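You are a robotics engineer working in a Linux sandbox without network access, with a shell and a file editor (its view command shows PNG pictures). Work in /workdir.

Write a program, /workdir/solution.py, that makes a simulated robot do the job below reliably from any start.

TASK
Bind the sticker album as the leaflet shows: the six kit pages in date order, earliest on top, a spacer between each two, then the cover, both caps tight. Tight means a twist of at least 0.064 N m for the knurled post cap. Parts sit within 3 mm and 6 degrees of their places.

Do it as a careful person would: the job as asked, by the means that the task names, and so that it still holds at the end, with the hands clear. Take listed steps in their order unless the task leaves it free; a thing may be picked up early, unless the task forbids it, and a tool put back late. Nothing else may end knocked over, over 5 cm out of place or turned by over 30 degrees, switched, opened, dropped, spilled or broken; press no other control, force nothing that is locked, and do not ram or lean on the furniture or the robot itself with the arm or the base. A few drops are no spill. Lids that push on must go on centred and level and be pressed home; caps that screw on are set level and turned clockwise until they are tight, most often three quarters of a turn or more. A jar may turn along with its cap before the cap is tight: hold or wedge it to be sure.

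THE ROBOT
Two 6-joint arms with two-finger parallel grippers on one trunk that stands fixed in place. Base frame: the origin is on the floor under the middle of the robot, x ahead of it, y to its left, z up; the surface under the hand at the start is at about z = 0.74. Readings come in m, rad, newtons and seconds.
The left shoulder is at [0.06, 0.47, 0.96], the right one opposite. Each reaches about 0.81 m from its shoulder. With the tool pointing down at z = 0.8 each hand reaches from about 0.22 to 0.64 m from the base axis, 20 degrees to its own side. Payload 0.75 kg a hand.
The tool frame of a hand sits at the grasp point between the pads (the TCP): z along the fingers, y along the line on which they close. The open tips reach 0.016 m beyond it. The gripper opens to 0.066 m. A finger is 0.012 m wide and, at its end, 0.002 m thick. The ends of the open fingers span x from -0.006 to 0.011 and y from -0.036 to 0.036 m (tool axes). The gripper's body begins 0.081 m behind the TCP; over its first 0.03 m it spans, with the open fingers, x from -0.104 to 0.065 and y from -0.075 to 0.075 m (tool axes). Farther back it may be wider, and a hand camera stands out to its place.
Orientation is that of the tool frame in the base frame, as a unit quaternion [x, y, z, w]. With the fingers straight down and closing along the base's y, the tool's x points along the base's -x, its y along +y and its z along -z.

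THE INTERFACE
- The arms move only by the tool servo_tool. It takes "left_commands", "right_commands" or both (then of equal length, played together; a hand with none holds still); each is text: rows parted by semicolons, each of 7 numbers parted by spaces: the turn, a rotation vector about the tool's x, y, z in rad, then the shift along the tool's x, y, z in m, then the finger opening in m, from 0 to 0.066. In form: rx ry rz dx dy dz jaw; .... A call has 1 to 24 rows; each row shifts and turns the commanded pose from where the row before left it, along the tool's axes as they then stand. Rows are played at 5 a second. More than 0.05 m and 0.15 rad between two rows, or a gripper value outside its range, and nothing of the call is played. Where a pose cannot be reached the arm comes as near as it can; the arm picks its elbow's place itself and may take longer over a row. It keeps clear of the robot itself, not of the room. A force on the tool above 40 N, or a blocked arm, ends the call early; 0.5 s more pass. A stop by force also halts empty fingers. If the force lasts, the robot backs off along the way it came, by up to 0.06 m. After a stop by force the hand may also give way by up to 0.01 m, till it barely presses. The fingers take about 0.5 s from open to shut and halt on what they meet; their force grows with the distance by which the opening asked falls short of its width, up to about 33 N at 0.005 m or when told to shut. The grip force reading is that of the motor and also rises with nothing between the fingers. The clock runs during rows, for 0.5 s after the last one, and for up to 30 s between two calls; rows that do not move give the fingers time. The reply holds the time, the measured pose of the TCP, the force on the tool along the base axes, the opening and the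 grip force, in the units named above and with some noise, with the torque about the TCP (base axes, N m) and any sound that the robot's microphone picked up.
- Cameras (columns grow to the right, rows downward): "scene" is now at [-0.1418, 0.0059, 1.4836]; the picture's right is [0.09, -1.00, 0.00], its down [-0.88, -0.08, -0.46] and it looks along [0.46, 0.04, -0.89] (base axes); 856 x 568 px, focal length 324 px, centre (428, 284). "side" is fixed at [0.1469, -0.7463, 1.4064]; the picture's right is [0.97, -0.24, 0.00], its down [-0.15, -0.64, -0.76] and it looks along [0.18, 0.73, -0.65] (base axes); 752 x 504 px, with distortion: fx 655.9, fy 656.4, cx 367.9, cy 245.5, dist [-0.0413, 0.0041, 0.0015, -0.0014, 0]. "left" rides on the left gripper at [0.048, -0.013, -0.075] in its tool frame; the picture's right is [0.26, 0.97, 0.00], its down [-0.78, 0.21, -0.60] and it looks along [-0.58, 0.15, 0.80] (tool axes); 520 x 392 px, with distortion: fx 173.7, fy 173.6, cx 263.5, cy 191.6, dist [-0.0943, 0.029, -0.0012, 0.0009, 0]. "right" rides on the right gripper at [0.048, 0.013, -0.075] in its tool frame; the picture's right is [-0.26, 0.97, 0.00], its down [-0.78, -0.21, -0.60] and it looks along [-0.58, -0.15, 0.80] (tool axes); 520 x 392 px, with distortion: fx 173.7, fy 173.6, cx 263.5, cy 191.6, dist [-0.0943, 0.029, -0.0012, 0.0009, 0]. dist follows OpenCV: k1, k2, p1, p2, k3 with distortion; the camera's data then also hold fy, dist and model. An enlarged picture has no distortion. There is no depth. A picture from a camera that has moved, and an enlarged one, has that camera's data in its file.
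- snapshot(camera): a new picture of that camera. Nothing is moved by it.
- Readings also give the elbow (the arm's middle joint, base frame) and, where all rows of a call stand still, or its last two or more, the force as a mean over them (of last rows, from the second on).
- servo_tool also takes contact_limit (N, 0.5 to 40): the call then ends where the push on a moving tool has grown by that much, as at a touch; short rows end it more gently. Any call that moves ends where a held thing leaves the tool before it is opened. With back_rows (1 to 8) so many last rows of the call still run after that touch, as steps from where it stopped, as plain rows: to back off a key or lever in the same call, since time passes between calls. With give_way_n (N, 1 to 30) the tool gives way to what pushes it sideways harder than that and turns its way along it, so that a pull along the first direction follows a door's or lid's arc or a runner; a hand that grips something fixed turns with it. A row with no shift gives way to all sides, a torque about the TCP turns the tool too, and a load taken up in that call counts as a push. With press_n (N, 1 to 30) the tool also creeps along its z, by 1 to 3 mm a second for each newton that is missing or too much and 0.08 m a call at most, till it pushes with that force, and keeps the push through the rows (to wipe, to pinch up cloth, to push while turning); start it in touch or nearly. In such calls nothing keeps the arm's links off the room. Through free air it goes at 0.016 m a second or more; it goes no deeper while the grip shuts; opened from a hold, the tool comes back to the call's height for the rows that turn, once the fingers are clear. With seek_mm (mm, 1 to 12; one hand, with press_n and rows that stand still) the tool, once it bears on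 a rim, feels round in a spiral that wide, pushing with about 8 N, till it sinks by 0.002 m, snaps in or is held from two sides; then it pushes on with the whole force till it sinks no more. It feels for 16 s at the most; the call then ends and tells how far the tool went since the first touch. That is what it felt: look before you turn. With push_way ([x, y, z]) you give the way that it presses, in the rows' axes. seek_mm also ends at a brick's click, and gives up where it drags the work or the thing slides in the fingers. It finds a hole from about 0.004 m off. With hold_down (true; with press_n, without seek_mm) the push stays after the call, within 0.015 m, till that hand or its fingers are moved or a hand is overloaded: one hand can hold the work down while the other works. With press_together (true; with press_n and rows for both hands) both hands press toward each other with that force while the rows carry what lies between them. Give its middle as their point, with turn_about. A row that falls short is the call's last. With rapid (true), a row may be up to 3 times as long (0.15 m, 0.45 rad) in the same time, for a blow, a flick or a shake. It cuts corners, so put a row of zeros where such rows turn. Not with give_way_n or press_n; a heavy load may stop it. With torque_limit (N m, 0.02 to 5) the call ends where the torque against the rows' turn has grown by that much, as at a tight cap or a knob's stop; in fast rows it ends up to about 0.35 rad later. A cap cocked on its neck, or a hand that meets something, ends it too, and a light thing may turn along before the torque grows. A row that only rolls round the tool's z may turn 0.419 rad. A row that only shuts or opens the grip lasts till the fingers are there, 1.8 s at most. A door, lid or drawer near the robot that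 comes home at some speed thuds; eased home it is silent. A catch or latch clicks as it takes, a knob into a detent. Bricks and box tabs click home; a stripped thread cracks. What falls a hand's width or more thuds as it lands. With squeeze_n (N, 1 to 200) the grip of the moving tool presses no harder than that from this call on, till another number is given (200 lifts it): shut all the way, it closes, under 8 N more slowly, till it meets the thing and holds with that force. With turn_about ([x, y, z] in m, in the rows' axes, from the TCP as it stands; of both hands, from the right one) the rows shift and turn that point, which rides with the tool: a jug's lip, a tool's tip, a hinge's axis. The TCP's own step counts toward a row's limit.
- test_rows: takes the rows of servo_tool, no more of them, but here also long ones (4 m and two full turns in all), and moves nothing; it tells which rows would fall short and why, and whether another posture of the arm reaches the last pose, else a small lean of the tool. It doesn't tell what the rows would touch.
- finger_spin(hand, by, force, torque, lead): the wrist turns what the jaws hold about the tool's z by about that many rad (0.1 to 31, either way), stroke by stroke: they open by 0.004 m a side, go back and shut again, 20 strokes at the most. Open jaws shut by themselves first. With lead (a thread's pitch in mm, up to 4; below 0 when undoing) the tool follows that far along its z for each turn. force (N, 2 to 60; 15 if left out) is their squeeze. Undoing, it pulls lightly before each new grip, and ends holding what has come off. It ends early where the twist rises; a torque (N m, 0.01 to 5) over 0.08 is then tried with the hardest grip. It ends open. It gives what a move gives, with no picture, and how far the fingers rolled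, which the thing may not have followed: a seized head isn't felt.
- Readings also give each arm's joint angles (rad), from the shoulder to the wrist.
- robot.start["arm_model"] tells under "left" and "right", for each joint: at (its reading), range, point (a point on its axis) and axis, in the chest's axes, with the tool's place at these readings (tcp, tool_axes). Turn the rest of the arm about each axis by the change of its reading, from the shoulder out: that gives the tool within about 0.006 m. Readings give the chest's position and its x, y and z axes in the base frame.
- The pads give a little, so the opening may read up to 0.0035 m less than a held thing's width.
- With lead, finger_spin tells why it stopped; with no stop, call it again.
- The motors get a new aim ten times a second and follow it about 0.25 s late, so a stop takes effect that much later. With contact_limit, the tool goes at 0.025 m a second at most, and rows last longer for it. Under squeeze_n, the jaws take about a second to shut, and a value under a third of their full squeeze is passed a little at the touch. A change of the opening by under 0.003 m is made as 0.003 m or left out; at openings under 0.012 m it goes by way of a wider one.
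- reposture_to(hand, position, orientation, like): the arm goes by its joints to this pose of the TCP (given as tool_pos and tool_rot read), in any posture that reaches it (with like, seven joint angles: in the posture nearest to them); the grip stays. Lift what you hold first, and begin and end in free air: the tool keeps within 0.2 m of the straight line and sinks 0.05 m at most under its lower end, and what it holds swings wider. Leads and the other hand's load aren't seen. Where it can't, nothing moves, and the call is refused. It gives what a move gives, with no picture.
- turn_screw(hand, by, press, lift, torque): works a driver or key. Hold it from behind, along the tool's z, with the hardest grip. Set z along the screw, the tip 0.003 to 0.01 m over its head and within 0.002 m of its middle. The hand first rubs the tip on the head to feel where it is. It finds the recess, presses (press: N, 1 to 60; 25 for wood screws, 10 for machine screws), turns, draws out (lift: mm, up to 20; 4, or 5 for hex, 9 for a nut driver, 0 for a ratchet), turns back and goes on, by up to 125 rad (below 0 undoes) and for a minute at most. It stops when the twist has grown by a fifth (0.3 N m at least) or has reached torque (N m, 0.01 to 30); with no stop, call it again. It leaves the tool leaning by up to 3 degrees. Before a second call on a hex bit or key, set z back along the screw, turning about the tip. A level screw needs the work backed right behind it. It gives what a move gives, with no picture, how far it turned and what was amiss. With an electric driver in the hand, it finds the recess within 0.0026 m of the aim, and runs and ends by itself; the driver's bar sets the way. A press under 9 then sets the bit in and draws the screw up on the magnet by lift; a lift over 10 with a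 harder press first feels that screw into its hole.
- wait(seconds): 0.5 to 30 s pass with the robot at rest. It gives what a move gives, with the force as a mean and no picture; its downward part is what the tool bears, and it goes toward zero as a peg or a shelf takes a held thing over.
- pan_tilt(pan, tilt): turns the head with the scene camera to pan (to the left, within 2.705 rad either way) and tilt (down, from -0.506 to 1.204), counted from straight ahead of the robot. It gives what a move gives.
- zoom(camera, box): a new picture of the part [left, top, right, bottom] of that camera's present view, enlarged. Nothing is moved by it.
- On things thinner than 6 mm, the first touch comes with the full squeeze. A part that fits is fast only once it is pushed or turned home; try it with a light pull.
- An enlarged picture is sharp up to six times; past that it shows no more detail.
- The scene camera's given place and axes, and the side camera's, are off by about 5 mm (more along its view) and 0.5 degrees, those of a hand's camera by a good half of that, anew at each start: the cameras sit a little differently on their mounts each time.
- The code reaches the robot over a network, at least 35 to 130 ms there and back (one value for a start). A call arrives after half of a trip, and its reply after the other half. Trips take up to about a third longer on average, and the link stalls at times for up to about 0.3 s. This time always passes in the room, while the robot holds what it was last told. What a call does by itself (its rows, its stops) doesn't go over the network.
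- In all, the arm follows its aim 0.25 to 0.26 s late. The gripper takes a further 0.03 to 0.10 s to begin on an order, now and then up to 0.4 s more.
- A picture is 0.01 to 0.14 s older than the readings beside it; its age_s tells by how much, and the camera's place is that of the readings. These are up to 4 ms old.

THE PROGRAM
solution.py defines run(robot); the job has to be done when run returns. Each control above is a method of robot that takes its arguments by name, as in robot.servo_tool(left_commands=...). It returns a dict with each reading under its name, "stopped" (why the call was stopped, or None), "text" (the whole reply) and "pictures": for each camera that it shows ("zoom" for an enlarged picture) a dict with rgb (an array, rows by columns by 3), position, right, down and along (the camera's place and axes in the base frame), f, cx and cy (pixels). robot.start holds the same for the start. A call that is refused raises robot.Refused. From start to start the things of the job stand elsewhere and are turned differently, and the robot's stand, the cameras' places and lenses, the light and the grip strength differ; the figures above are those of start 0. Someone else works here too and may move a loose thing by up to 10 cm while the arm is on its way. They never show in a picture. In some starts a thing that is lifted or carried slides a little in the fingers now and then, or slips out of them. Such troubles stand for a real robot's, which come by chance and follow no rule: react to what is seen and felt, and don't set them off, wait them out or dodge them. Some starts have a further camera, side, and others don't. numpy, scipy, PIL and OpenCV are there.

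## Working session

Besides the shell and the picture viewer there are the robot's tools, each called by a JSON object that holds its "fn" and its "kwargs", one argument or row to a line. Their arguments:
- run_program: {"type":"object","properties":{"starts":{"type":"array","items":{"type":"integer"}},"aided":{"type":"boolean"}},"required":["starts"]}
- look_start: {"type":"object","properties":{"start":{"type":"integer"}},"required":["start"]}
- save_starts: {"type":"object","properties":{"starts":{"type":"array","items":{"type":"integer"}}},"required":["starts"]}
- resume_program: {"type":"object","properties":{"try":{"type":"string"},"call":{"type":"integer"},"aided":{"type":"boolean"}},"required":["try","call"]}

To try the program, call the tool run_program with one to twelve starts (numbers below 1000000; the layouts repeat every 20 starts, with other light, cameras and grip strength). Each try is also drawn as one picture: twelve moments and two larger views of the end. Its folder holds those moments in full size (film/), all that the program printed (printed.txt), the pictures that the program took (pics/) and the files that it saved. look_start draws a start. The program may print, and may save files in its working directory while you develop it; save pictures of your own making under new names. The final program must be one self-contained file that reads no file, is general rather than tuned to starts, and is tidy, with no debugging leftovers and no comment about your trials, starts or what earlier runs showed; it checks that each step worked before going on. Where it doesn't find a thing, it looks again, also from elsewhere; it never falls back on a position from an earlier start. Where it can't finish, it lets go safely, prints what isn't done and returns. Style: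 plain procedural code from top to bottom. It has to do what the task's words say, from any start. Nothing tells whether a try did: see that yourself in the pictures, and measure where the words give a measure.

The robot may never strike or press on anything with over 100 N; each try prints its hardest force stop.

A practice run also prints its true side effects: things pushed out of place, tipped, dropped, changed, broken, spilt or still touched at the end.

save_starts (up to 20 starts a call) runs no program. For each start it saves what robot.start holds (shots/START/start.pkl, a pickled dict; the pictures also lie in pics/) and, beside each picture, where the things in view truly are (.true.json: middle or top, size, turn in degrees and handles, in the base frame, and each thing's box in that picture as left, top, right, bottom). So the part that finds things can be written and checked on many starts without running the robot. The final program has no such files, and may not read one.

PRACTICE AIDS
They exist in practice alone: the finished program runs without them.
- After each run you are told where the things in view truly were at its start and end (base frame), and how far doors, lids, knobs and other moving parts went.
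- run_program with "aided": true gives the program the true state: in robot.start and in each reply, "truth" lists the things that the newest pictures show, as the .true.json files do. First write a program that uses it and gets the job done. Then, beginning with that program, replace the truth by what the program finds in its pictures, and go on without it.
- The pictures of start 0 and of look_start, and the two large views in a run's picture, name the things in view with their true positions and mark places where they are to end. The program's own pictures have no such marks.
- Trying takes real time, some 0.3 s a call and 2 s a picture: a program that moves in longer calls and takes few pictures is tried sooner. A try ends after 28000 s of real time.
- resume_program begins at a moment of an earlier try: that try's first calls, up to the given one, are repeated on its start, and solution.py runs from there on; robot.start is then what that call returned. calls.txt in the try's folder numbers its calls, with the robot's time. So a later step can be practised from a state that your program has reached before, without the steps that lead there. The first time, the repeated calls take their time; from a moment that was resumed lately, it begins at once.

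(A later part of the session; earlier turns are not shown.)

```bash
cd /workdir && sed -n 860,1310p solution.py
```

```text
def finger_edges(width):
    """The outline of both fingertips in the tips frame: end, far inner edge and near outer edge."""
    rows = []
    for side in (-1, 1):
        near, far = (np.array([x, side * width / 2 / MM, 0]) for x in (5.07, -5.07))
        for start, way, into in ((near, far - near, (0, 0, -1)), (far, 14 * np.array([-0.351, side * 0.098, -1]), (1, 0, 0)),
                                 (near + (0, side * 1.6, 0), 8 * np.array([0.197, side * 0.448, -1]), (-1, 0, 0))):
            rows += [np.r_[(start + way * share) * MM, way * 0.1 * MM, into, WOOD_EDGE] for share in (0.25, 0.5, 0.75)]
    return np.array(rows)


def find_fingertips(job, arm):
    """Measure where the fingertips lie before the hand's camera, whose mount is known only roughly."""
    step_to(job, arm, arm["q"])
    job["wide"][arm["name"]] = snapshot(job, arm["name"])
    arm["mount"] = inv(arm["read"]) @ job["wide"][arm["name"]]["read"]
    for opening in (0.045, 0.030, 0.056):
        set_jaw(job, arm, opening)
        edges = finger_edges(arm["width"])
        guess = inv(arm["mount"]) @ arm["tips"]
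        view = zoom(job, arm["name"], apply(guess, corners((-0.022, 0.016, -0.012 - opening / 2, 0.012 + opening / 2), -0.004)))
        fits = [fit_edges([view], edges, guess @ flat(x, y, 0), [0.004] * 3 + [0.3 * DEG] * 3, (0.004, 0.002, 0.001), guess)
                for x in (0, -0.003, 0.003) for y in (0, -0.003, 0.003)]
        T, _, _, fitted = max(fits, key=lambda fit: fit[3].sum())
        if fitted.mean() > 0.75:
            arm["tips"] = arm["mount"] @ T
            return
    raise Unfinished("the %s fingertips were not seen" % arm["name"])


def lying(job):
    """(name, pose) of all that lies on the board."""
    return [("back", job["back"]), *job["bound"].items(), *job["parts"].items()]


def fixtures(job):
    """(name, pose) of the posts, and of the wooden blocks on which the parts lie at first."""
    return ([("post", job["back"] @ flat(0, y, 0)) for y in (-HOLE_Y, HOLE_Y)]
            + [("block", at_height(T @ flat(x * MM, 0, 0), MAT_Z)) for name, T in job["risers"] for x in RISER_BLOCKS[kind_of(name)]])


def on_riser(T):
    return abs(T[2, 3] - MAT_Z - RISER) < 1e-4


def board_colours(job):
    """Points scattered over the board and round it, and the colours that they should have."""
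    spots = np.random.default_rng(0).uniform((-0.19, -0.39, 0), (0.19, 0.39, 0), (14000, 3))
    on_mat = (abs(spots[:, :2]) < MAT_HALF).all(1)
    points, colours = apply(job["board"], spots), np.where(on_mat[:, None], MAT, WOOD).astype(np.float32)
    for name, T in lying(job):
        local = apply(inv(T), points) / MM
        colour = paint(name, local[:, 0], local[:, 1])
        painted = ~np.isnan(colour[:, 0])
        colours[painted], points[painted, 2] = colour[painted], T[2, 3] + OUTLINE[kind_of(name)][4] * MM
    return points, colours


def colour_guess(job, view, camera, pivot, blockers):
    """The pivot's rough pose in the camera's frame, from the colours of all that lies on the board."""
    points, colours = board_colours(job)
    near = np.random.default_rng(1).random(len(points)) < (0.15 / np.linalg.norm(points - camera[:3, 3], axis=1)) ** 2
    use = near & in_picture(view, project(view, apply(inv(camera), points)), -20) & ~hidden(points, camera[:3, 3], blockers)
    return search_colours(view, apply(inv(pivot), points[use][:1500]), colours[use][:1500], inv(camera) @ pivot,
                          np.array([0.007] * 3 + [3 * DEG] * 3))[0]


def look(job, arm):
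    """Take a picture with the hand's camera and learn from the board in it where the hand truly is.

    Gives whether the board was made out, by edges that run both ways.
    """
    view = job["wide"][arm["name"]] = snapshot(job, arm["name"])
    arm["read"] = view["read"] @ inv(arm["mount"])
    camera = camera_of(arm)
    pivot = pose(tips_of(arm)[:3, 3])
    blockers = [(kind_of(name), T) for name, T in lying(job)]
    if arm["held"]:
        blockers.append((kind_of(arm["held"]), tips_of(arm) @ arm["grip"]))
    edges = np.vstack(job["marks"] + [moved_edges(T, EDGES[kind_of(name)]) for name, T in job["parts"].items() if on_riser(T)])
    edges = moved_edges(inv(pivot), edges[~hidden(edges[:, :3], camera[:3, 3], blockers)])
    edges = edges[in_picture(view, project(view, apply(inv(camera) @ pivot, edges[:, :3])), -40)]
    across = abs(edges[:, 6]) > abs(edges[:, 7])
    A = error_map(arm, arm["q"])[:3]
    unsure = np.sqrt(np.trace(A @ arm["doubt"] @ A.T)) > 0.002
    expected = inv(camera) @ pivot
    guess = expected if arm["known"] else colour_guess(job, view, camera, pivot, blockers)
    best, best_score, best_share = None, 0, 0
    for x, y in sorted([(x, y) for x in (0, -0.006, 0.006) for y in (0, -0.006, 0.006)], key=np.linalg.norm):
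        T, doubt, shown, fitted = fit_edges([view], edges, guess @ flat(x, y, 0), [0.005] * 3 + [2 * DEG] * 3, (0.004, 0.002, 0.0012), guess)
        share = min((fitted & way).sum() / ((shown & way).sum() + 6) for way in (across, ~across))
        score = share + 2 * fitted.sum() / (shown.sum() + 12) - (not unsure) * np.linalg.norm(gap(T, guess)[:3]) / 0.04
        if score > best_score:
            best, best_score, best_share = (pivot @ inv(T) @ inv(arm["mount"]), doubt), score, share
        if best_share > (0.6 if unsure else 0.45):
            break
    if best_share > 0.3:
        learn_error(arm, best[0], 4 * best[1] + np.diag([0.1 * MM] * 3 + [0.03 * DEG] * 3) ** 2)
    return best_share > 0.3


def search(job, wanted):
    """Look for a part that the scene camera misses with the hands' cameras, from over each half of the board."""
    for arm in job["arms"]:
        park(job, arm)
    for arm, side in zip(job["arms"], (1, -1)):
        move(job, arm, job["board"] @ pose((-0.1, 0.15 * side, 0.22), leaning(0, 12 * DEG)))
        look(job, arm)
        views = board_pictures(job, arm["name"], camera_of(arm))
        T = fit_board(job, views, camera_of(arm), [0.005] * 3 + [DEG] * 3)
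        park(job, arm)
        if T is not None:
            found = find_parts(job, views, job["board"] @ inv(T))
            job["parts"].update({name: U for name, U in found.items() if name.split()[0] == wanted})


def fit_near(views, camera, name, T, spread, pivot=0.0):
    """Pose of a part that lies or is held about at T, seen from close by, and the share of its edges that fit.

    The spread is that of shifts along the part's axes and of turns about the point at x = pivot.
    """
    kind, offset = kind_of(name), flat(pivot, 0, 0)
    guess = inv(camera) @ T @ offset
    if kind in ("spacer", "crosswise", "cap"):
        edges, reaches, views = EDGES["shaded spacer" if kind == "spacer" else kind], (0.0012, 0.0008, 0.0005), views[-1:]
        upward = np.cross(inv(guess)[:3, 3], (0, 1, 0))
        variant = np.array([0, 1.7 * MM, 0, 0, 0, 0] if spread[1] > MM else [0, 0, 0, 0, 1.7 * spread[4], 0])
        starts = [guess @ pose(shift * upward / np.linalg.norm(upward) + way * variant[:3], way * variant[3:])
                  for shift in np.linspace(-0.005, 0.005, 19) for way in (0, -1, 1)]
    else:
        edges, reaches = EDGES[kind], (0.002, 0.001, 0.0007)
        x0, x1, y0, y1, top = OUTLINE[kind]
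        spots = np.random.default_rng(0).uniform((x0, y0, top), (x1, y1, top), (1000, 3))
        colours = paint(name, spots[:, 0], spots[:, 1])
        painted = ~np.isnan(colours[:, 0])
        starts = [guess, search_colours(views[0], apply(inv(offset), spots[painted] * MM), colours[painted], guess, np.array(spread), 10)[0]]
    fits = [fit_edges(views, moved_edges(inv(offset), edges), start, spread, reaches, guess) for start in starts]
    U, _, shown, fitted = max(fits, key=lambda fit: fit[3].sum())
    return camera @ U @ inv(offset), fitted.sum() / max(shown.sum(), 0.4 * len(edges))


def fit_stray(job, view, camera, T):
    """Pose of a spacer that may lie at any height and slant, and the share of its edges that fit.

    T is how the scene camera saw it, which is right but for depth: each try slides its points along that camera's line of sight.
    """
    ray = inv(T)[:3, :3] @ (T[:3, 3] - job["scene"][:3, 3])
    ray /= np.linalg.norm(ray)
    along = np.outer(ray, ray)
    spread = block_diag(0.01 ** 2 * along + 0.002 ** 2 * np.eye(3), (12 * DEG) ** 2 * (np.eye(3) - along) + (3 * DEG) ** 2 * np.eye(3))
    fits = []
    for z in np.arange(0, 0.028, 0.003):
        for roll in np.array([0, -10, 10, -20, 20]) * DEG:
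            for pitch in np.array([0, -20, 20]) * DEG:
                guess = inv(camera) @ T @ pose(ray * (MAT_Z + z - T[2, 3]) / (T[2, :3] @ ray), np.cross((pitch, roll, 0), ray))
                fits.append(fit_edges([view], EDGES["spacer"], guess, spread, (0.003, 0.0015, 0.0008)))
    best = sorted(fits, key=lambda fit: -fit[3].sum())[:12]
    fits = [fit_edges([view], EDGES["shaded spacer"], fit[0], spread, (0.0012, 0.0008, 0.0005)) for fit in best]
    U, _, _, fitted = max(fits, key=lambda fit: fit[3].sum())
    return camera @ U, fitted.mean()


# ---------------------------------------------------------------- what each arm can reach

GRIPPER = np.array([[x, y, z] for x in np.linspace(-0.104, 0.065, 9) for y in np.linspace(-0.075, 0.075, 7)
                    for z in (-0.097, -0.127)] + [[x, 0, z] for x in (-0.04, 0.04) for z in (-0.16, -0.2, -0.24)])
NEAREST = 0.24                   # an upright hand that comes down any nearer meets the robot's own platform
GRIP_PLACES = {"spacer": (0, -3), "crosswise": (0, -8, 8), "page": (-70, -85, -100, -115), "cover": (-65, -80, -95, -110)}


def strain(job, arm, tips, exact=False):
    """For each of a stack of poses: zero if easy, growing toward the limits of reach and room, infinite beyond.

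    An arm that is nearly stretched moves unevenly, which counts for more where the work has to be exact.
    """
    wrist = (tips @ inv(arm["tips"]) @ (0, 0, -0.1997, 1))[:, :3] - arm["error"][12:15] - arm["points"][1]
    distance = np.linalg.norm(wrist, axis=1)
    ahead = wrist * (1, 1, 0) / np.hypot(*wrist[:, :2].T)[:, None]
    forearm_slope = np.arccos(np.minimum(distance / 0.6058, 1)) - np.arcsin(wrist[:, 2] / distance)
    wrist_bend = np.arctan2(-tips[:, 2, 2], (tips[:, :3, 2] * ahead).sum(1)) - forearm_slope
    wrist_roll = abs(np.arctan2((tips[:, :3, 1] * ahead).sum(1), np.cross(ahead, tips[:, :3, 1])[:, 2]))
    points = GRIPPER @ np.swapaxes(tips[:, :3, :3], 1, 2) + tips[:, None, :3, 3]
    x, y, z = np.moveaxis(apply(inv(job["back"]), points), -1, 0)
    album = max([T[2, 3] - MAT_Z for T in job["bound"].values()], default=0)
    board = z - np.where(inside(OUTLINE["back"], x / MM, y / MM, 10), album, 0.006)
    platform = np.maximum(points[..., 0] - 0.18, points[..., 2] - 0.835)
    leaflet = 0.87 * (0.066 + 0.565 * z - x)
    room = np.minimum(board, np.minimum(platform, leaflet)).min(1)
    cost = (np.maximum(distance - 0.56, 0) / 0.02) ** 2 + (np.maximum(0.03 - room, 0) / 0.015) ** 2
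    cost += arm["known"] * (np.maximum(NEAREST - tips[:, 0, 3] + arm["error"][12], 0) / 0.005) ** 2
    cost += (np.maximum(28 * DEG - wrist_bend, 0) / (8 * DEG)) ** 2 + 0.25 * wrist_roll ** 2
    cost += (np.maximum(distance - (0.572 if exact else 0.584), 0) / (0.006 if exact else 0.003)) ** 2
    cost += 50 * (tips[:, 1, 1] < -0.1)
    turned = (tips[:, 1, 1] < -0.6) | (wrist_roll > 158 * DEG)
    return np.where((distance < WRIST_REACH) & (room > 0.008) & (wrist_bend > 8 * DEG) & ~turned, cost, np.inf)


def cap_grip(pitch):
    """The fingertips' pose on a cap: the pads' middle on its axis, the tips clear of what it stands on."""
    return pose((0, 0, 0.0095 + 0.002 * np.sin(pitch)), leaning(0, pitch)) @ pose((0, 0, 0.0055))


def grips(name):
    """Ways to take a part: the fingertips' poses in its frame, and how awkward each is."""
    if kind_of(name) == "cap":
        pitches = np.arange(0, 49, 3)
        return np.array([cap_grip(pitch * DEG) for pitch in pitches]), (pitches / 20) ** 2
    places = GRIP_PLACES[kind_of(name)]
    choices = [(x, pitch) for x in places for pitch in [*range(0, 49, 3), *((-15, -30) if kind_of(name) == "spacer" else ())]]
    return (np.array([pose((x * MM, 0, 0), leaning(0, pitch * DEG)) for x, pitch in choices]),
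            np.array([((pitch - 10) / 15) ** 2 + ((x - places[0]) / (4 if places[0] == 0 else 30)) ** 2 + 15 * (pitch < 0)
                      for x, pitch in choices]))


def grip_strain(job, arm, T, poses, exact=False):
    return np.maximum(strain(job, arm, T @ poses, exact), strain(job, arm, raised(T, 0.035) @ poses, exact))


def floor_under(job, name, T, poses, margin=2):
    """For each grip on a part at T, the height at which the open fingers, slanted like the part, would come down on something."""
    side = OUTLINE[kind_of(name)][3]
    pads = np.array([[x, way * (side + y), 0] for x in (-10, -2, 6) for y in (1, 5, 9) for way in (-1, 1)]) * MM
    points = apply(T, poses[:, None, :3, 3] * (1, 1, 0) + pads)
    floor = np.full(len(poses), MAT_Z)
    for other, U in lying(job) + fixtures(job):
        pieces = [("leaf", U), ("tab", U @ flat(0, PAGES[other][2], 0))] if other in PAGES else [(kind_of(other), U)]
        for kind, V in pieces * (not name.endswith(other)):
            local = apply(inv(V), points)
            top = apply(V, local * (1, 1, 0) + (0, 0, OUTLINE[kind][4] * MM))[..., 2] - T[2, 1] * pads[:, 1]
            floor = np.maximum(floor, (top * inside(OUTLINE[kind], local[..., 0] / MM, local[..., 1] / MM, margin)).max(1))
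    return floor


def pinches_two(job, name, T, poses):
    """For each grip: whether the part lies on another that the fingers would pass on both sides, and so might grip as well."""
    floor = floor_under(job, name, T, poses)
    lies_on_it = abs(apply(T, poses[:, :3, 3] * (1, 0, 0))[:, 2] - floor) < 0.002
    return lies_on_it & (floor_under(job, name, T, poses, -7) < floor - 0.002) & (kind_of(name) != "cap" and abs(T[2, 1]) < 0.1)


def cramping(job, name, T, poses, margin=2):
    """For each grip: much if something is in the fingers' way, some if they can't get below a thin part or stand at two heights."""
    room = apply(T, poses[:, :3, 3] * (1, 0, 0))[:, 2] - floor_under(job, name, T, poses, margin)
    lean = np.maximum(np.arccos(-poses[:, 2, 2]) - 30 * DEG, 0) / (3 * DEG)
    uneven = min(abs(T[2, 1]) * OUTLINE[kind_of(name)][3] / 0.7, 6)
    return 40.0 * (room < -0.002) + (lean ** 2 * (room < 0.003) + uneven ** 2) * (kind_of(name) != "cap")


def faces(name, T):
    """The poses that stand for the same placing of a part."""
    if kind_of(name) == "cap":
        return [flat(*T[:3, 3], yaw * DEG) for yaw in sorted(range(-90, 91, 15), key=abs)]
    return sorted([T, T @ flat(0, 0, 0, np.pi)], key=lambda U: -U[0, 0]) if kind_of(name) in ("spacer", "crosswise") else [T]


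def resting_places(job, names):
    """Where such a part can wait for another grip: (cost, pose, the part that lies there now), on a riser or on the mat."""
    kind = kind_of(names[0])
    x0, x1, y0, y1, _ = OUTLINE[kind]
    outline = np.array([[x, y, 0] for x in np.linspace(x0, x1, 2 + (x1 - x0) // 10) for y in np.linspace(y0, y1, 7)]) * MM
    middle = flat(-(x0 + x1) / 2 * MM, 0, 0)
    spots = np.array([job["board"] @ flat(x * MM, y, 0, yaw * DEG) @ middle for x in [*range(-151, -140, 2), *range(-139, -40, 4)]
                      for y in np.arange(-0.2, 0.2, 0.01) for yaw in (0, -20, 20, -45, 45, -80, 80, -90, 90)])
    others = [thing for thing in lying(job) if [thing[0]] != names]
    points = outline @ np.swapaxes(spots[:, :3, :3], 1, 2) + spots[:, None, :3, 3]
    spots = spots[~(covered(points, 0.004, others + job["risers"]) | (points[..., 0] < 0.195)).any(1)]
    spots = spots[::1 + len(spots) // 450]
    # Beside the robot's platform no hand can lean to reach farther, so there the middle and every millimetre of room count.
    x, y = (inv(job["board"]) @ spots @ inv(middle))[:, 0, 3], (spots @ inv(middle))[:, 1, 3]
    places = [(11 + extra, T, None) for extra, T in zip(np.maximum(-0.143 - x, 0) / 0.01 + (x < -0.135) * (y / 0.06) ** 2, spots)]
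    for first, T in job["risers"]:
        if kind_of(first) == kind:
            for yaw in range(-60, 61, 10) if kind == "spacer" else (0,):
                place = faces(first, T)[0] @ flat(0, 0, 0, yaw * DEG)
                there = [thing[0] for thing in others if covered(apply(place, outline), 0.005, [thing]).any()]
                if len(there) < 2:
                    places.append((7 + abs(yaw) / 40, place, (there or [None])[0]))
    return places


def strays(job, names):
    """Those of these parts that are spacers and lie on no riser."""
    return [name for name in names if kind_of(name) == "spacer" and not on_riser(job["parts"][name])]


def ways_to_take(job, name, T):
    """(name, which arm, the part's pose, what each grip costs) for each arm and each side from which it may come."""
    poses, awkward = grips(name)
    sides = [(U, awkward + cramping(job, name, U, poses) + 25 * pinches_two(job, name, U, poses)) for U in faces(name, T)]
    return [(name, k, U, cost + grip_strain(job, arm, U, poses) + 8 * arm["misses"]["take"])
            for U, cost in sides for k, arm in enumerate(job["arms"])]


def crosswise_moves(job, name, places):
    """Ways to take a spacer by its long edges to one of these free places, each a (cost, pose)."""
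    name, quarter, T = "crosswise " + name, flat(0, 0, 0, np.pi / 2), job["parts"][name]
    starts = ways_to_take(job, name, T @ quarter)
    return [(onward + cost + there + 20 * job["crosswise tries"], name, k, U, target)
            for onward, place in sorted(places, key=lambda place: place[0])[:25]
            for _, j, target, there in ways_to_take(job, name, place @ quarter) for _, k, U, cost in starts if j == k]


def plan_carry(job, names, goal):
    """Choose among these parts, the arms and the grips: (name, arm, its pose, grip, where to, whether that is the goal).

    A part that no arm can bring straight to its goal goes first to a place from which one can.
    """
    poses, awkward = grips(names[0])
    arms = job["arms"]
    starts = [way for name in names for way in ways_to_take(job, name, job["parts"][name])]
    goals = [min(faces(names[0], goal), key=lambda U: (awkward + grip_strain(job, arm, U, poses, True)).min()) for arm in arms]
    ends = [grip_strain(job, arm, U, poses, True) + 4 * arm["misses"]["thread"] for arm, U in zip(arms, goals)]
    options = [(cost + ends[k], name, k, T, goals[k]) for name, k, T, cost in starts]
    if min(option[0].min() for option in options) > 7 + 9 * (kind_of(names[0]) == "cap"):
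        free = []
        for detour, place, owner in resting_places(job, names):
            tight = cramping(job, owner or (names[0] if len(names) == 1 else kind_of(names[0])), place, poses, 6)
            there = [grip_strain(job, arm, place, poses) + tight for arm in arms]
            onward = detour + min((awkward + a + b).min() for a, b in zip(there, ends))
            options += [(onward + cost + there[k], name, k, T, place) for name, k, T, cost in starts if owner in (None, name)]
            free += [(onward + 4, place)] * (owner is None)
        if strays(job, names):
            options += crosswise_moves(job, names[0], free)
    cost, name, k, T, target = min(options, key=lambda option: option[0].min())
    if cost.min() == np.inf:
        raise Setback("the %s lies out of reach" % names[0])
    grip = grips(name)[0][cost.argmin()]
    return name, arms[k], T, grip, target, target is goals[k]


# ---------------------------------------------------------------- pages, spacers and cover

SQUEEZE = 14
CARRY_Z = MAT_Z + POST_TOP + 0.022
TIP_CORNERS = np.array([[-0.005, 0, 0], [0.005, 0, 0]])
CLOSE_BOX = {"page": (-112, 12, -30, 30), "spacer": (-16, 16, -36, 36), "crosswise": (-36, 36, -16, 16),
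             "cover": (-65, 12, -34, 34), "cap": (-16, 16, -16, 16)}


def lowest_tip(tips):
    return apply(tips, TIP_CORNERS)[:, 2].min()


def held_pose(arm):
    return tips_of(arm) @ arm["grip"]


def rise(job, arm, z=CARRY_Z):
    here = tips_of(arm)
    if here[2, 3] < z - 0.005:
        move(job, arm, at_height(here, z), step=0.015)


def go_over(job, arm, tips, opening=OPEN):
    """Clear the way, and bring the open hand over a pose, at a height that passes all on the board."""
    for other in job["arms"]:
        if other is not arm:
            park(job, other)
    rise(job, arm)
    arm["jaw"] = opening
    move(job, arm, at_height(tips, CARRY_Z + (0.015 if arm["known"] else 0.035)))


def sure_look(job, arm):
    """Look; if the board isn't made out, look again from higher up."""
    for _ in range(3):
        if look(job, arm):
            return
        move(job, arm, raised(tips_of(arm), 0.02))
    raise Setback("the %s hand's camera does not find the board" % arm["name"])


def close_views(job, arm, name, T):
    """The last picture of the hand's camera, and an enlarged one of the part at T."""
    points = np.vstack([corners(CLOSE_BOX[kind_of(name)], z) for z in (0, OUTLINE[kind_of(name)][4])]) * MM
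    return [job["wide"][arm["name"]], zoom(job, arm["name"], apply(inv(camera_of(arm)) @ T, points))]


def find_lying(job, arm, name, T, spread):
    """The pose of a part that should lie about at T, seen with the hand's camera, or None.

    The scene camera may have misjudged its distance, so it is also sought along that camera's line of sight.
    """
    sure_look(job, arm)
    ray, pivot = T[:3, 3] - job["scene"][:3, 3], (inv(T) @ tips_of(arm))[0, 3] * (name in PAGES)
    fits = []
    for height in np.array([0, -4, 4, -8, 8, 12, 16]) * MM:
        guess = nudged(T, np.r_[ray * height / ray[2], 0, 0, 0])
        if not fits or (guess[2, 3] > MAT_Z - 0.003 and fits[-1][1] < 0.8):
            fits.append(fit_near(close_views(job, arm, name, guess), camera_of(arm), name, guess, spread, pivot))
    U, share = max(fits, key=lambda fit: fit[1])
    return U if share > 0.7 else None


def inspect(job, name):
    """Look at a stray spacer from a safe height, since it may lie on or against other things."""
    T = job["parts"][name]
    _, k, level, cost = min(ways_to_take(job, name, flat(*T[:3, 3], yaw_of(T))), key=lambda way: way[3].min())
    arm = job["arms"][k]
    if cost.min() < np.inf:
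        go_over(job, arm, level @ grips(name)[0][cost.argmin()])
        sure_look(job, arm)
        points = np.vstack([corners((-0.026, 0.022, -0.04, 0.04), z) for z in (0, 0.03)])
        view = zoom(job, arm["name"], apply(inv(camera_of(arm)) @ at_height(level, MAT_Z), points))
        U, share = fit_stray(job, view, camera_of(arm), max(faces(name, T), key=lambda U: U[:3, 0] @ level[:3, 0]))
        if share > 0.6:
            job["parts"][name] = raised(U, 0.0002 * on_riser(U))


def check_grip(job, arm):
    """Look, and see how the held part sits in the fingers. Gives how it has shifted, or None if it isn't seen there."""
    look(job, arm)
    name, T = arm["held"], held_pose(arm)
    U, share = fit_near(close_views(job, arm, name, T), camera_of(arm), name, T,
                        (0.004, 0.0003, 0.002, *((0.5 * DEG, DEG) if kind_of(name) == "cap" else (2 * DEG, 6 * DEG)), 0.7 * DEG), inv(arm["grip"])[0, 3])
    if share < 0.55:
        return None
    arm["grip"] = inv(tips_of(arm)) @ U
    return gap(U, T)


def let_go(job, arm):
    arm["held"] = None
    set_jaw(job, arm, min(arm["width"] + 0.014, OPEN))
    rise(job, arm)


def clear_hands(job):
    for arm in job["arms"]:
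        if arm["held"] or not arm["parked"]:
            let_go(job, arm)
        park(job, arm)


def sink(job, arm, tips, step=0.004, slack=0.001):
    """Go down to a pose, and on for as long as friction keeps the hand above it."""
    stop = move(job, arm, tips, step=step)
    extra = 0.0
    for _ in range(3):
        short = tips_of(arm)[2, 3] - tips[2, 3]
        if stop or short < slack or arm["force"][2] > 7:
            break
        extra += short
        stop = move(job, arm, raised(tips, -extra), step=0.01)
    return stop


def grip_pose(job, name, T, grip):
    """The fingertips' pose on a lying part: a little below its underside, or else on what lies under it."""
    tips = T @ grip
    floor = min(floor_under(job, name, T, grip[None])[0], tips[2, 3] + 0.001)
```

```bash
cd /workdir && sed -n 1310,1760p solution.py
```

```text
    floor = min(floor_under(job, name, T, grip[None])[0], tips[2, 3] + 0.001)
    floor += 0.0013 if pinches_two(job, name, T, grip[None])[0] else 0.0003
    return tips if kind_of(name) == "cap" else raised(tips, max(tips[2, 3] - 0.004, floor) - lowest_tip(tips))


def sidestep(job, name, T, grip):
    """The grip, shifted sideways if that takes a finger past something that lies close beside the part."""
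    shifts = np.array([0, -2, 2, -3.2, 3.2]) * MM
    poses = np.array([pose((grip[0, 3], y, grip[2, 3]), grip[:3, :3]) for y in shifts])
    floor = np.maximum(floor_under(job, name, T, poses, -2), (T @ poses[0])[2, 3] + 0.0015)
    return poses[np.argmin(floor + 0.3 * abs(shifts))]


def take(job, arm, name, T, grip):
    """Pick a part up by its side edges. False if it wasn't there, didn't come up, or is hemmed in and other ways are untried."""
    width = 2 * OUTLINE[kind_of(name)][3] * MM
    go_over(job, arm, T @ grip, min(width + 0.016, OPEN))
    sure_look(job, arm)
    for attempt in range(5):
        tips = T @ grip
        top = max(tips[2, 3], floor_under(job, name, T, grip[None], 4)[0] - 0.003)
        stop = settle(job, arm, raised(tips, top + (0.013 if attempt == 0 else 0.009) - lowest_tip(tips)))
        T = None if stop else find_lying(job, arm, name, T, (0.004, 0.004, 0.003, 2 * DEG, 2 * DEG, 3 * DEG))
        if T is None:
            break
        if tilt_of(T) < 3 * DEG:
            T = flat(*T[:2, 3], apply(T, (grip[0, 3], 0, 0))[2], yaw_of(T))
        grip = sidestep(job, name, T, grip)
        miss = gap(tips_of(arm), T @ grip)
        if np.linalg.norm(miss[:2]) < 0.002 and abs(miss[5]) < 1.5 * DEG:
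            break
    else:
        T = None
    if T is None or (floor_under(job, name, T, grip[None], -2)[0] > (T @ grip)[2, 3] + 0.004 and arm["misses"]["take"] < 0.5):
        rise(job, arm)
        return False
    tips = grip_pose(job, name, T, grip)
    sink(job, arm, tips)
    set_jaw(job, arm, 0.0, squeeze_n=200 if kind_of(name) == "cap" else SQUEEZE)
    if abs(arm["width"] - width + 0.001) > 0.003:
        let_go(job, arm)
        return False
    seen = inv(tips_of(arm)) @ T
    arm["held"], arm["grip"] = name, pose(seen[:3, 3] * (1, 0, 1), (0, rotvec(seen[:3, :3] @ DOWN)[1], 0)) @ pose(turn=DOWN)
    del job["parts"][name.removeprefix("crosswise ")]
    if move(job, arm, raised(tips_of(arm), 0.016), step=0.008) or check_grip(job, arm) is None:
        sink(job, arm, raised(tips, 0.002))
        let_go(job, arm)
        return False
    return True


def lowest_point(name):
    return -0.003 if name == "cover" else 0.0


def hover(name):
    """How high a part is lined up over the posts. A cap needs more room: the thread holds it from the first touch."""
    return POST_TOP - lowest_point(name) + (0.0055 if kind_of(name) == "cap" else 0.003)


def lost(arm):
    return arm["width"] < 2 * OUTLINE[kind_of(arm["held"])][3] * MM - 0.006


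def bring(job, arm, T, trust):
    """Settle the held part at a pose. False if the hand was stopped, or would have no room as the part sits in the fingers."""
    tips = T @ inv(arm["grip"])
    return strain(job, arm, tips[None])[0] < np.inf and not settle(job, arm, tips, trust)


def line_up(job, arm, posts):
    """Bring the held part's holes to just over the posts."""
    over = raised(posts, hover(arm["held"]))
    for attempt in range(12):
        if not bring(job, arm, over, max(1 / (attempt + 2), 0.25)):
            return False
        for looked in (False, True):
            miss = gap(held_pose(arm), over)
            error = np.hypot(abs(miss[0]) + HOLE_Y * abs(miss[5]), miss[1])
            if error > 0.0005 + 0.0001 * attempt or abs(miss[2]) > 0.0017 + 0.0001 * attempt or abs(miss[4]) > 3 * DEG:
                break
            if looked:
                return True
            if check_grip(job, arm) is None:
                return False
    return False


def lower(job, arm, T):
    """Bring the held part a few millimetres down toward T with no joint turning back, which friction would make inexact."""
    here, way = held_pose(arm), np.where(arm["way"] < 0, -1, 1)
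    tool, J = forward(arm, arm["q"])
    J[:3] += np.cross(J[3:].T, here[:3, 3] - tool[:3, 3]).T
    weight = np.array([1, 1, 0.5, 0.02, 0.02, 0.03])
    step = way * nnls(np.vstack([weight[:, None] * J * way, 0.01 * np.eye(6)]), np.r_[weight * gap(T, here), np.zeros(6)])[0]
    step_to(job, arm, arm["q"] + step)


def thread(job, arm, posts):
    """Bring the held part's holes down over the posts, tapping anew while a rim rests on a post's tip."""
    low, is_cap = lowest_point(arm["held"]), kind_of(arm["held"]) == "cap"
    over = at_height(posts, CARRY_Z + 0.004)
    if move(job, arm, at_height(held_pose(arm), over[2, 3]) @ inv(arm["grip"]), over @ inv(arm["grip"])):
        return False
    if check_grip(job, arm) is None:
        return False
    for tap in range(8):
        if not bring(job, arm, raised(posts, hover(arm["held"]) + 0.007), 0.8 if tap == 0 else 0.3):
            return False
        if (tap == 0 and check_grip(job, arm) is None) or not line_up(job, arm, posts):
            return False
        grip = arm["grip"]
        for depth, enough in ((0.0055, 0.002), (0.010, 0.0015)) if is_cap else ((0.0045, 0.0035), (0.0065, 0.0025)):
            lower(job, arm, raised(posts, POST_TOP - depth - low) @ inv(grip) @ arm["grip"])
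            shift = None if lost(arm) else check_grip(job, arm)
            if shift is None:
                return False
            short = held_pose(arm)[2, 3] + low - posts[2, 3] - POST_TOP
            if short < -enough:
                return True
            if not is_cap and abs(shift[4]) > 1.5 * DEG and short > -0.0015:
                break
    return False


def set_down(job, arm, place, grip):
    """Lower the held part onto a place. One that has swung far in the fingers is left to flatten as it lands."""
    def target():
        tips = place @ inv(arm["grip"])
        if strain(job, arm, tips[None])[0] == np.inf:
            tips = place @ grip
        return raised(tips, max(MAT_Z + 0.0015 - lowest_tip(tips), 0.001))

    rise(job, arm)
    if tips_of(arm)[:3, 1] @ target()[:3, 1] < -0.5:      # a wide swing is made well clear of the robot's platform
        move(job, arm, pose((0.36, tips_of(arm)[1, 3], CARRY_Z), DOWN))
    move(job, arm, at_height(target(), CARRY_Z))
    for clearance in (0.012, 0.006):
        if lost(arm):
            return
        check_grip(job, arm)
        settle(job, arm, raised(target(), clearance))
    sink(job, arm, target(), slack=0.0015)


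def carry(job, names, goal):
    """Make one trip with one of these parts, a stray one first. Gives the arm if the part may now be on the posts."""
    for name in strays(job, names)[:1]:
        names = [name]
        inspect(job, name)
    name, arm, T, grip, target, direct = plan_carry(job, names, goal)
    if strays(job, names):
        job["crosswise tries"] += 1 if kind_of(name) == "crosswise" else -1
    try:
        if not take(job, arm, name, T, grip):
            arm["misses"]["take"] += 0.4
            return None
    except Setback:
        arm["misses"]["take"] += 1
        raise
    try:
        threaded = direct and thread(job, arm, at_height(target, MAT_Z))
    except Setback:
        threaded = False
    arm["misses"]["thread"] += direct and not threaded
    gone = threaded or lost(arm)
    try:
        if not gone:
            set_down(job, arm, T if direct else target, grip)
    except Setback:
        gone = True
    let_go(job, arm)
    return arm if gone else None


def seated(job, name, goal):
    """Whether the scene camera shows the part at its place in the album."""
    for arm in job["arms"]:
        park(job, arm)
    view = zoom(job, "scene", apply(inv(job["scene"]) @ job["back"], corners((-0.19, 0.08, -0.06, 0.06), 0.01)))
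    T, _, share = fit_flat_part([view], job["scene"], kind_of(name), goal, [0.0007, 0.002, 0.003, 0.03, 0.02, 0.03])
    miss = gap(over_posts(job, job["scene"], T), inv(job["back"]) @ goal)
    return share > 0.6 and abs(miss[1]) < 0.0025 and abs(miss[2]) < 0.002 and abs(miss[5]) < 4 * DEG


def press_down(job, name, goal):
    """Push a part that hangs on the posts down. The fingertips pass outside the posts and so meet its higher end first."""
    level = goal @ flat(-0.003, 0, 0.001 if name in PAGES else 0.003)
    poses = np.array([level @ pose(turn=leaning(0, pitch * DEG)) @ flat(-0.005, 0, 0) for pitch in range(12, 49, 3)])
    arm = min(job["arms"], key=lambda arm: strain(job, arm, poses, True).min())
    tips = poses[strain(job, arm, poses, True).argmin()]
    go_over(job, arm, tips, 2 * HOLE_Y + 0.010)
    for clearance in (0.014, 0.007):
        sure_look(job, arm)
        settle(job, arm, at_height(tips, MAT_Z + POST_TOP + clearance))
    sure_look(job, arm)
    for z in np.linspace(MAT_Z + POST_TOP - 0.004, tips[2, 3] - 0.003, 5):
        if move(job, arm, at_height(tips, z), step=0.003) or arm["force"][2] > 10:
            break
    rise(job, arm)


# ---------------------------------------------------------------- the caps

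CAP_OPENING = 0.030
CAP_SEAT, THREAD_LEAD, THREAD_TURNS = 32 * MM, 0.8 * MM, 4
SHORT_STROKE = 30 * DEG
PRESS = 4.5                      # N, down on a cap while it is turned
TIGHT = 0.064                    # N m
PLAY = 1.4 * MM                  # how far a cap goes along with the hand before the board slides or the album tips
FREE_LAG = np.outer([1, 0], [0, 0.012, 0, 0, 0, 0])      # a rising shoulder trails by this more unless the hand bears on something


def plan_strokes(job, cap):
    """Choose how a hand swings round a cap's axis: the arm, its grip, the heading at which a stroke ends, its greatest angle."""
    yaws = np.arange(95, -96, -5) * DEG
    options = []
    for arm in job["arms"]:
        for pitch in np.arange(0, 49, 4) * DEG:
            poses = np.array([flat(*cap[:3, 3], yaw) @ cap_grip(pitch) for yaw in yaws])
            cost = strain(job, arm, poses, True)
            for first in range(len(yaws)):
                for last in range(first + 6, min(first + 31, len(yaws))):
                    worst = cost[first:last + 1].max()
                    options.append((30 / (last - first) + worst / 3 + pitch, arm, pitch, first, last, worst))
    cost, arm, pitch, first, last, worst = min(options, key=lambda option: option[0])
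    if cost == np.inf:
        raise Unfinished("no hand can turn the cap")
    return {"arm": arm, "cap": cap, "grip": cap_grip(pitch), "end": yaws[last], "longest": yaws[first] - yaws[last],
            "left": 2 * np.pi * THREAD_TURNS, "twists": [], "trims": np.zeros((2, 2))}


def cap_height(job, arm, cap):
    """How high the underside of the cap on a post stands above the board, seen with the hand's camera, or None."""
    for _ in range(2):
        look(job, arm)
        camera = camera_of(arm)
        T = flat(*cap[:3, 3], np.arctan2(*(cap[:3, 3] - camera[:3, 3])[1::-1]))
        U, share = fit_near(close_views(job, arm, "cap", T), camera, "cap", T, (0.001, 0.0012, 0.004, DEG, DEG, 0.1 * DEG))
        if share > 0.5 and np.linalg.norm(gap(U, T)[:2]) < 0.004:
            return U[2, 3] - MAT_Z
    return None


def cap_on_post(job, arm, seat):
    """Whether a cap stands on the post, seen from where the hand is or else from right over it."""
    cap = raised(seat, THREAD_TURNS * THREAD_LEAD)
    if cap_height(job, arm, cap):
        return True
    work = plan_strokes(job, cap)
    go_over(job, work["arm"], axis_at(work, work["longest"] / 2) @ work["grip"], CAP_OPENING)
    return cap_height(job, work["arm"], cap) is not None


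def axis_at(work, angle):
    """The cap's frame as the hand has to meet it, so far before the end of a stroke."""
    return flat(*work["cap"][:3, 3], work["end"] + angle)


def arc(work, grip, first, last):
    """Joint angles that swing the hand round the cap's axis from one angle to another."""
    path = [work["arm"]["q"]]
    for angle in np.linspace(first, last, int(abs(last - first) / (7.5 * DEG)) + 2):
        path.append(joints_at(work["arm"], axis_at(work, angle) @ grip, path[-1]))
    return path[1:]


def place_as_read(arm, tips):
    """Where the readings put the tool at a pose over the board; this follows the board if it slides."""
    return forward(arm, joints_at(arm, tips, arm["q"]))[0][:2, 3]


def swing_open(job, work, first, last):
    """Open the hand, swing it round the cap, and learn the lag of the joints that were still sliding at the end."""
    arm, lag = work["arm"], work["arm"]["lag"]
    arm["jaw"], arm["lag"] = CAP_OPENING, lag + FREE_LAG
    path = arc(work, work["grip"], first, last)
    try:
        if not follow(job, arm, path[1:], grip_first=True):
            lag = lag + 0.3 * np.clip(arm["q"] - path[-1], -0.02, 0.02) * (np.outer([-1, 1], path[-1] - path[-2]) > 0.01)
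    finally:
        arm["lag"] = lag


def stroke(job, work, angle, slid):
    """Grip the cap and turn it clockwise. Gives the twist that is felt at the end, with the wrist's friction in it.

    The hand presses toward the album's middle all the while, which keeps the album down between its stops. It strays
    differently before and after the shoulder turns back, so each of these legs learns its own trim against dragging the board.
    """
    arm = work["arm"]
    arm["jaw"] = 0.0
    send(job, arm, [arm["aim"]], squeeze_n=200)
    if abs(arm["width"] - 2 * CAP_RADIUS + 0.001) > 0.003:
        raise Setback("the fingers missed the cap")
    held = inv(axis_at(work, angle)) @ tips_of(arm)
    held[1, 3] = 0
    path = arc(work, held, angle, 0)
    toward = apply(job["back"], (-0.018, 0.005, 0)) - work["cap"][:3, 3] - (0, 0, CAP_HEIGHT / 2)
    push = PRESS * toward / -toward[2]
    top = int(np.argmin([q[1] for q in path]))
    for leg, trim in zip((path[:top + 1], path[top + 1:]) if top else ([], path), work["trims"]):
        if leg:
            follow(job, arm, leg, push, trim)
            stray = ((arm["read"] - forward(arm, leg[-1])[0]) @ arm["tips"])[:2, 3] + np.clip(0.3 * slid, -0.7 * PLAY, 0.7 * PLAY)
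            trim[:] = np.clip(trim - 0.8 * stray * (1 - PLAY / max(np.linalg.norm(stray), PLAY)), -0.005, 0.005)
    twist = arm["torque"][2]
    follow(job, arm, path[-1:], 0.4 * push, 0.4 * work["trims"][int(top < len(path) - 1)])
    for each in job["arms"]:
        each["doubt"][[12, 13, 17], [12, 13, 17]] += np.array([0.4 * MM, 0.4 * MM, 0.1 * DEG]) ** 2
    return twist


def turn_tight(job, work, seat):
    """Go down round the cap and turn it, stroke by stroke, until it is tight.

    Even the hardest grip slips on the cap long before its thread strips, so it is turned till the twist has grown
    and stays; near the thread's end the strokes are short, since the fingers creep off a cap on which they slip.
    """
    arm, longest, twists = work["arm"], work["longest"], work["twists"]
    start = axis_at(work, longest) @ work["grip"]
    go_over(job, arm, start, CAP_OPENING)
    for clearance in (0.012, 0.0):
        sure_look(job, arm)
        settle(job, arm, raised(start, clearance))
    look(job, arm)
    swing_open(job, work, longest, 0)
    look(job, arm)
    grown, origin = np.zeros(3), place_as_read(arm, start)
    while work["left"] > -2 * SHORT_STROKE or grown.mean() < TIGHT:
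        if work["left"] < -2 * np.pi:
            raise Unfinished("a cap does not get tight")
        angle = np.clip(work["left"] - 0.5 * SHORT_STROKE, SHORT_STROKE, longest)
        swing_open(job, work, 0, angle)
        if len(twists) % 2:
            look(job, arm)
        ready = axis_at(work, angle) @ work["grip"]
        if np.linalg.norm(gap(tips_of(arm), ready)[:3]) > 0.003:
            settle(job, arm, ready, 0.3)
        twists.append(stroke(job, work, angle, place_as_read(arm, start) - origin))
        grown = np.array(twists[-3:]) - np.median(twists[:9])
        work["left"] -= angle
        work["cap"] = raised(seat, THREAD_LEAD * max(work["left"] / (2 * np.pi), 0))
    print("A cap is tight: the twist has grown by %.3f N m." % grown.mean())
    swing_open(job, work, 0, SHORT_STROKE)


def screw_down(job, seat):
    """Tighten the cap that sits on a post. Gives the height at which it is then seen, or None."""
    work = plan_strokes(job, raised(seat, THREAD_TURNS * THREAD_LEAD))
    for _ in range(4):
        try:
            turn_tight(job, work, seat)
            height = cap_height(job, work["arm"], seat)
            rise(job, work["arm"])
            return height
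        except (Setback, job["robot"].Refused) as trouble:
            print("Trying again:", trouble)
            clear_hands(job)
    raise Unfinished("a cap could not be turned")


# ---------------------------------------------------------------- the job

LATEST_FIRST = sorted(PAGES, key=lambda name: PAGES[name][0], reverse=True)
ORDER = [name for page in LATEST_FIRST for name in (page, "spacer")][:-1] + ["cover", "cap", "cap"]


def places(job):
    """Where each part of ORDER is to end. A spacer lies on a page's 1 mm hinge strip; the two are 4 mm thick together."""
    levels = [3 + 4 * number + strip for number in range(len(PAGES)) for strip in (0, 1)][:-1] + [3 + 4 * len(PAGES)]
    return [raised(job["back"], level * MM) for level in levels] + [job["back"] @ flat(0, y, CAP_SEAT) for y in (HOLE_Y, -HOLE_Y)]


def named(job, wanted):
    return [name for name in job["parts"] if name.split()[0] == wanted]


def in_place(job, arm, name, goal):
    """See that a part which has left the hand is on the posts. If it is neither at its place nor lies about, it hangs."""
    if kind_of(name) == "cap":
        return cap_on_post(job, arm, goal)
    others = len(named(job, name))
    for attempt in range(5):
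        if seated(job, name, goal):
            return True
        survey(job)
        if attempt == 2:
            search(job, name)
        if len(named(job, name)) > others:
            return False
        press_down(job, name, goal)
    raise Unfinished("the %s is not at its place on the posts and does not lie about either" % name)


def bind(job, wanted, goal):
    """Bring one part to its place on the posts, starting afresh from a look at the board after any other trip."""
    for arm in job["arms"]:
        arm["misses"] = {"take": 0, "thread": 0}
    job["crosswise tries"] = 0         # less those of the usual grip, so that a stray spacer is tried both ways
    for _ in range(12):
        try:
            if not named(job, wanted):
                search(job, wanted)
            arm = named(job, wanted) and carry(job, named(job, wanted), goal)
            if arm and in_place(job, arm, wanted, goal):
                job["bound"][wanted if wanted in (*PAGES, "cover") else "%s bound %d" % (wanted, len(job["bound"]))] = goal
                return
        except (Setback, job["robot"].Refused) as trouble:
            print("Trying again:", trouble)
            clear_hands(job)
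        survey(job)
    raise Unfinished("the %s could not be put on the posts" % wanted)


def tighten(job):
    """Screw both caps down, first the one nearer to a shoulder, since the fingers may have to lean over it for the other.

    The album hides the mat from the hands' cameras here, so they steer by the cover's label too.
    """
    job["marks"].append(moved_edges(job["bound"]["cover"], EDGES["cover"]))
    heights = [screw_down(job, seat) for seat in sorted(places(job)[-2:], key=lambda seat: -abs(seat[1, 3]))]
    if any(height and abs(height - CAP_SEAT) > 0.0018 for height in heights):
        raise Unfinished("a cap is hard to turn but has not gone down to its seat")


def run(robot):
    job = {"robot": robot, "arms": [make_arm(robot.start, name) for name in ("left", "right")],
           "bound": {}, "parts": {}, "risers": [], "wide": {}}
    try:
        for arm in job["arms"]:
            park(job, arm)
            find_fingertips(job, arm)
        views = find_board(job)
        job["parts"] = find_parts(job, views, job["scene"])
        for name, goal in zip(ORDER, places(job)):
            bind(job, name, goal)
            print("On the posts:", name)
            if name == "cover":
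                job["bare cover"] = board_pictures(job, "scene", job["scene"])
        tighten(job)
        print("Done: the album is bound.")
    except (Unfinished, Setback, robot.Refused) as trouble:
        print("Stopped:", trouble)
        print("Not done:", ", ".join(["putting on " + name for name in ORDER[len(job["bound"]):]] + ["tightening the caps"]))
    try:
        clear_hands(job)
    except (Setback, robot.Refused) as trouble:
        print("Not done: parking the arms, because", trouble)
```

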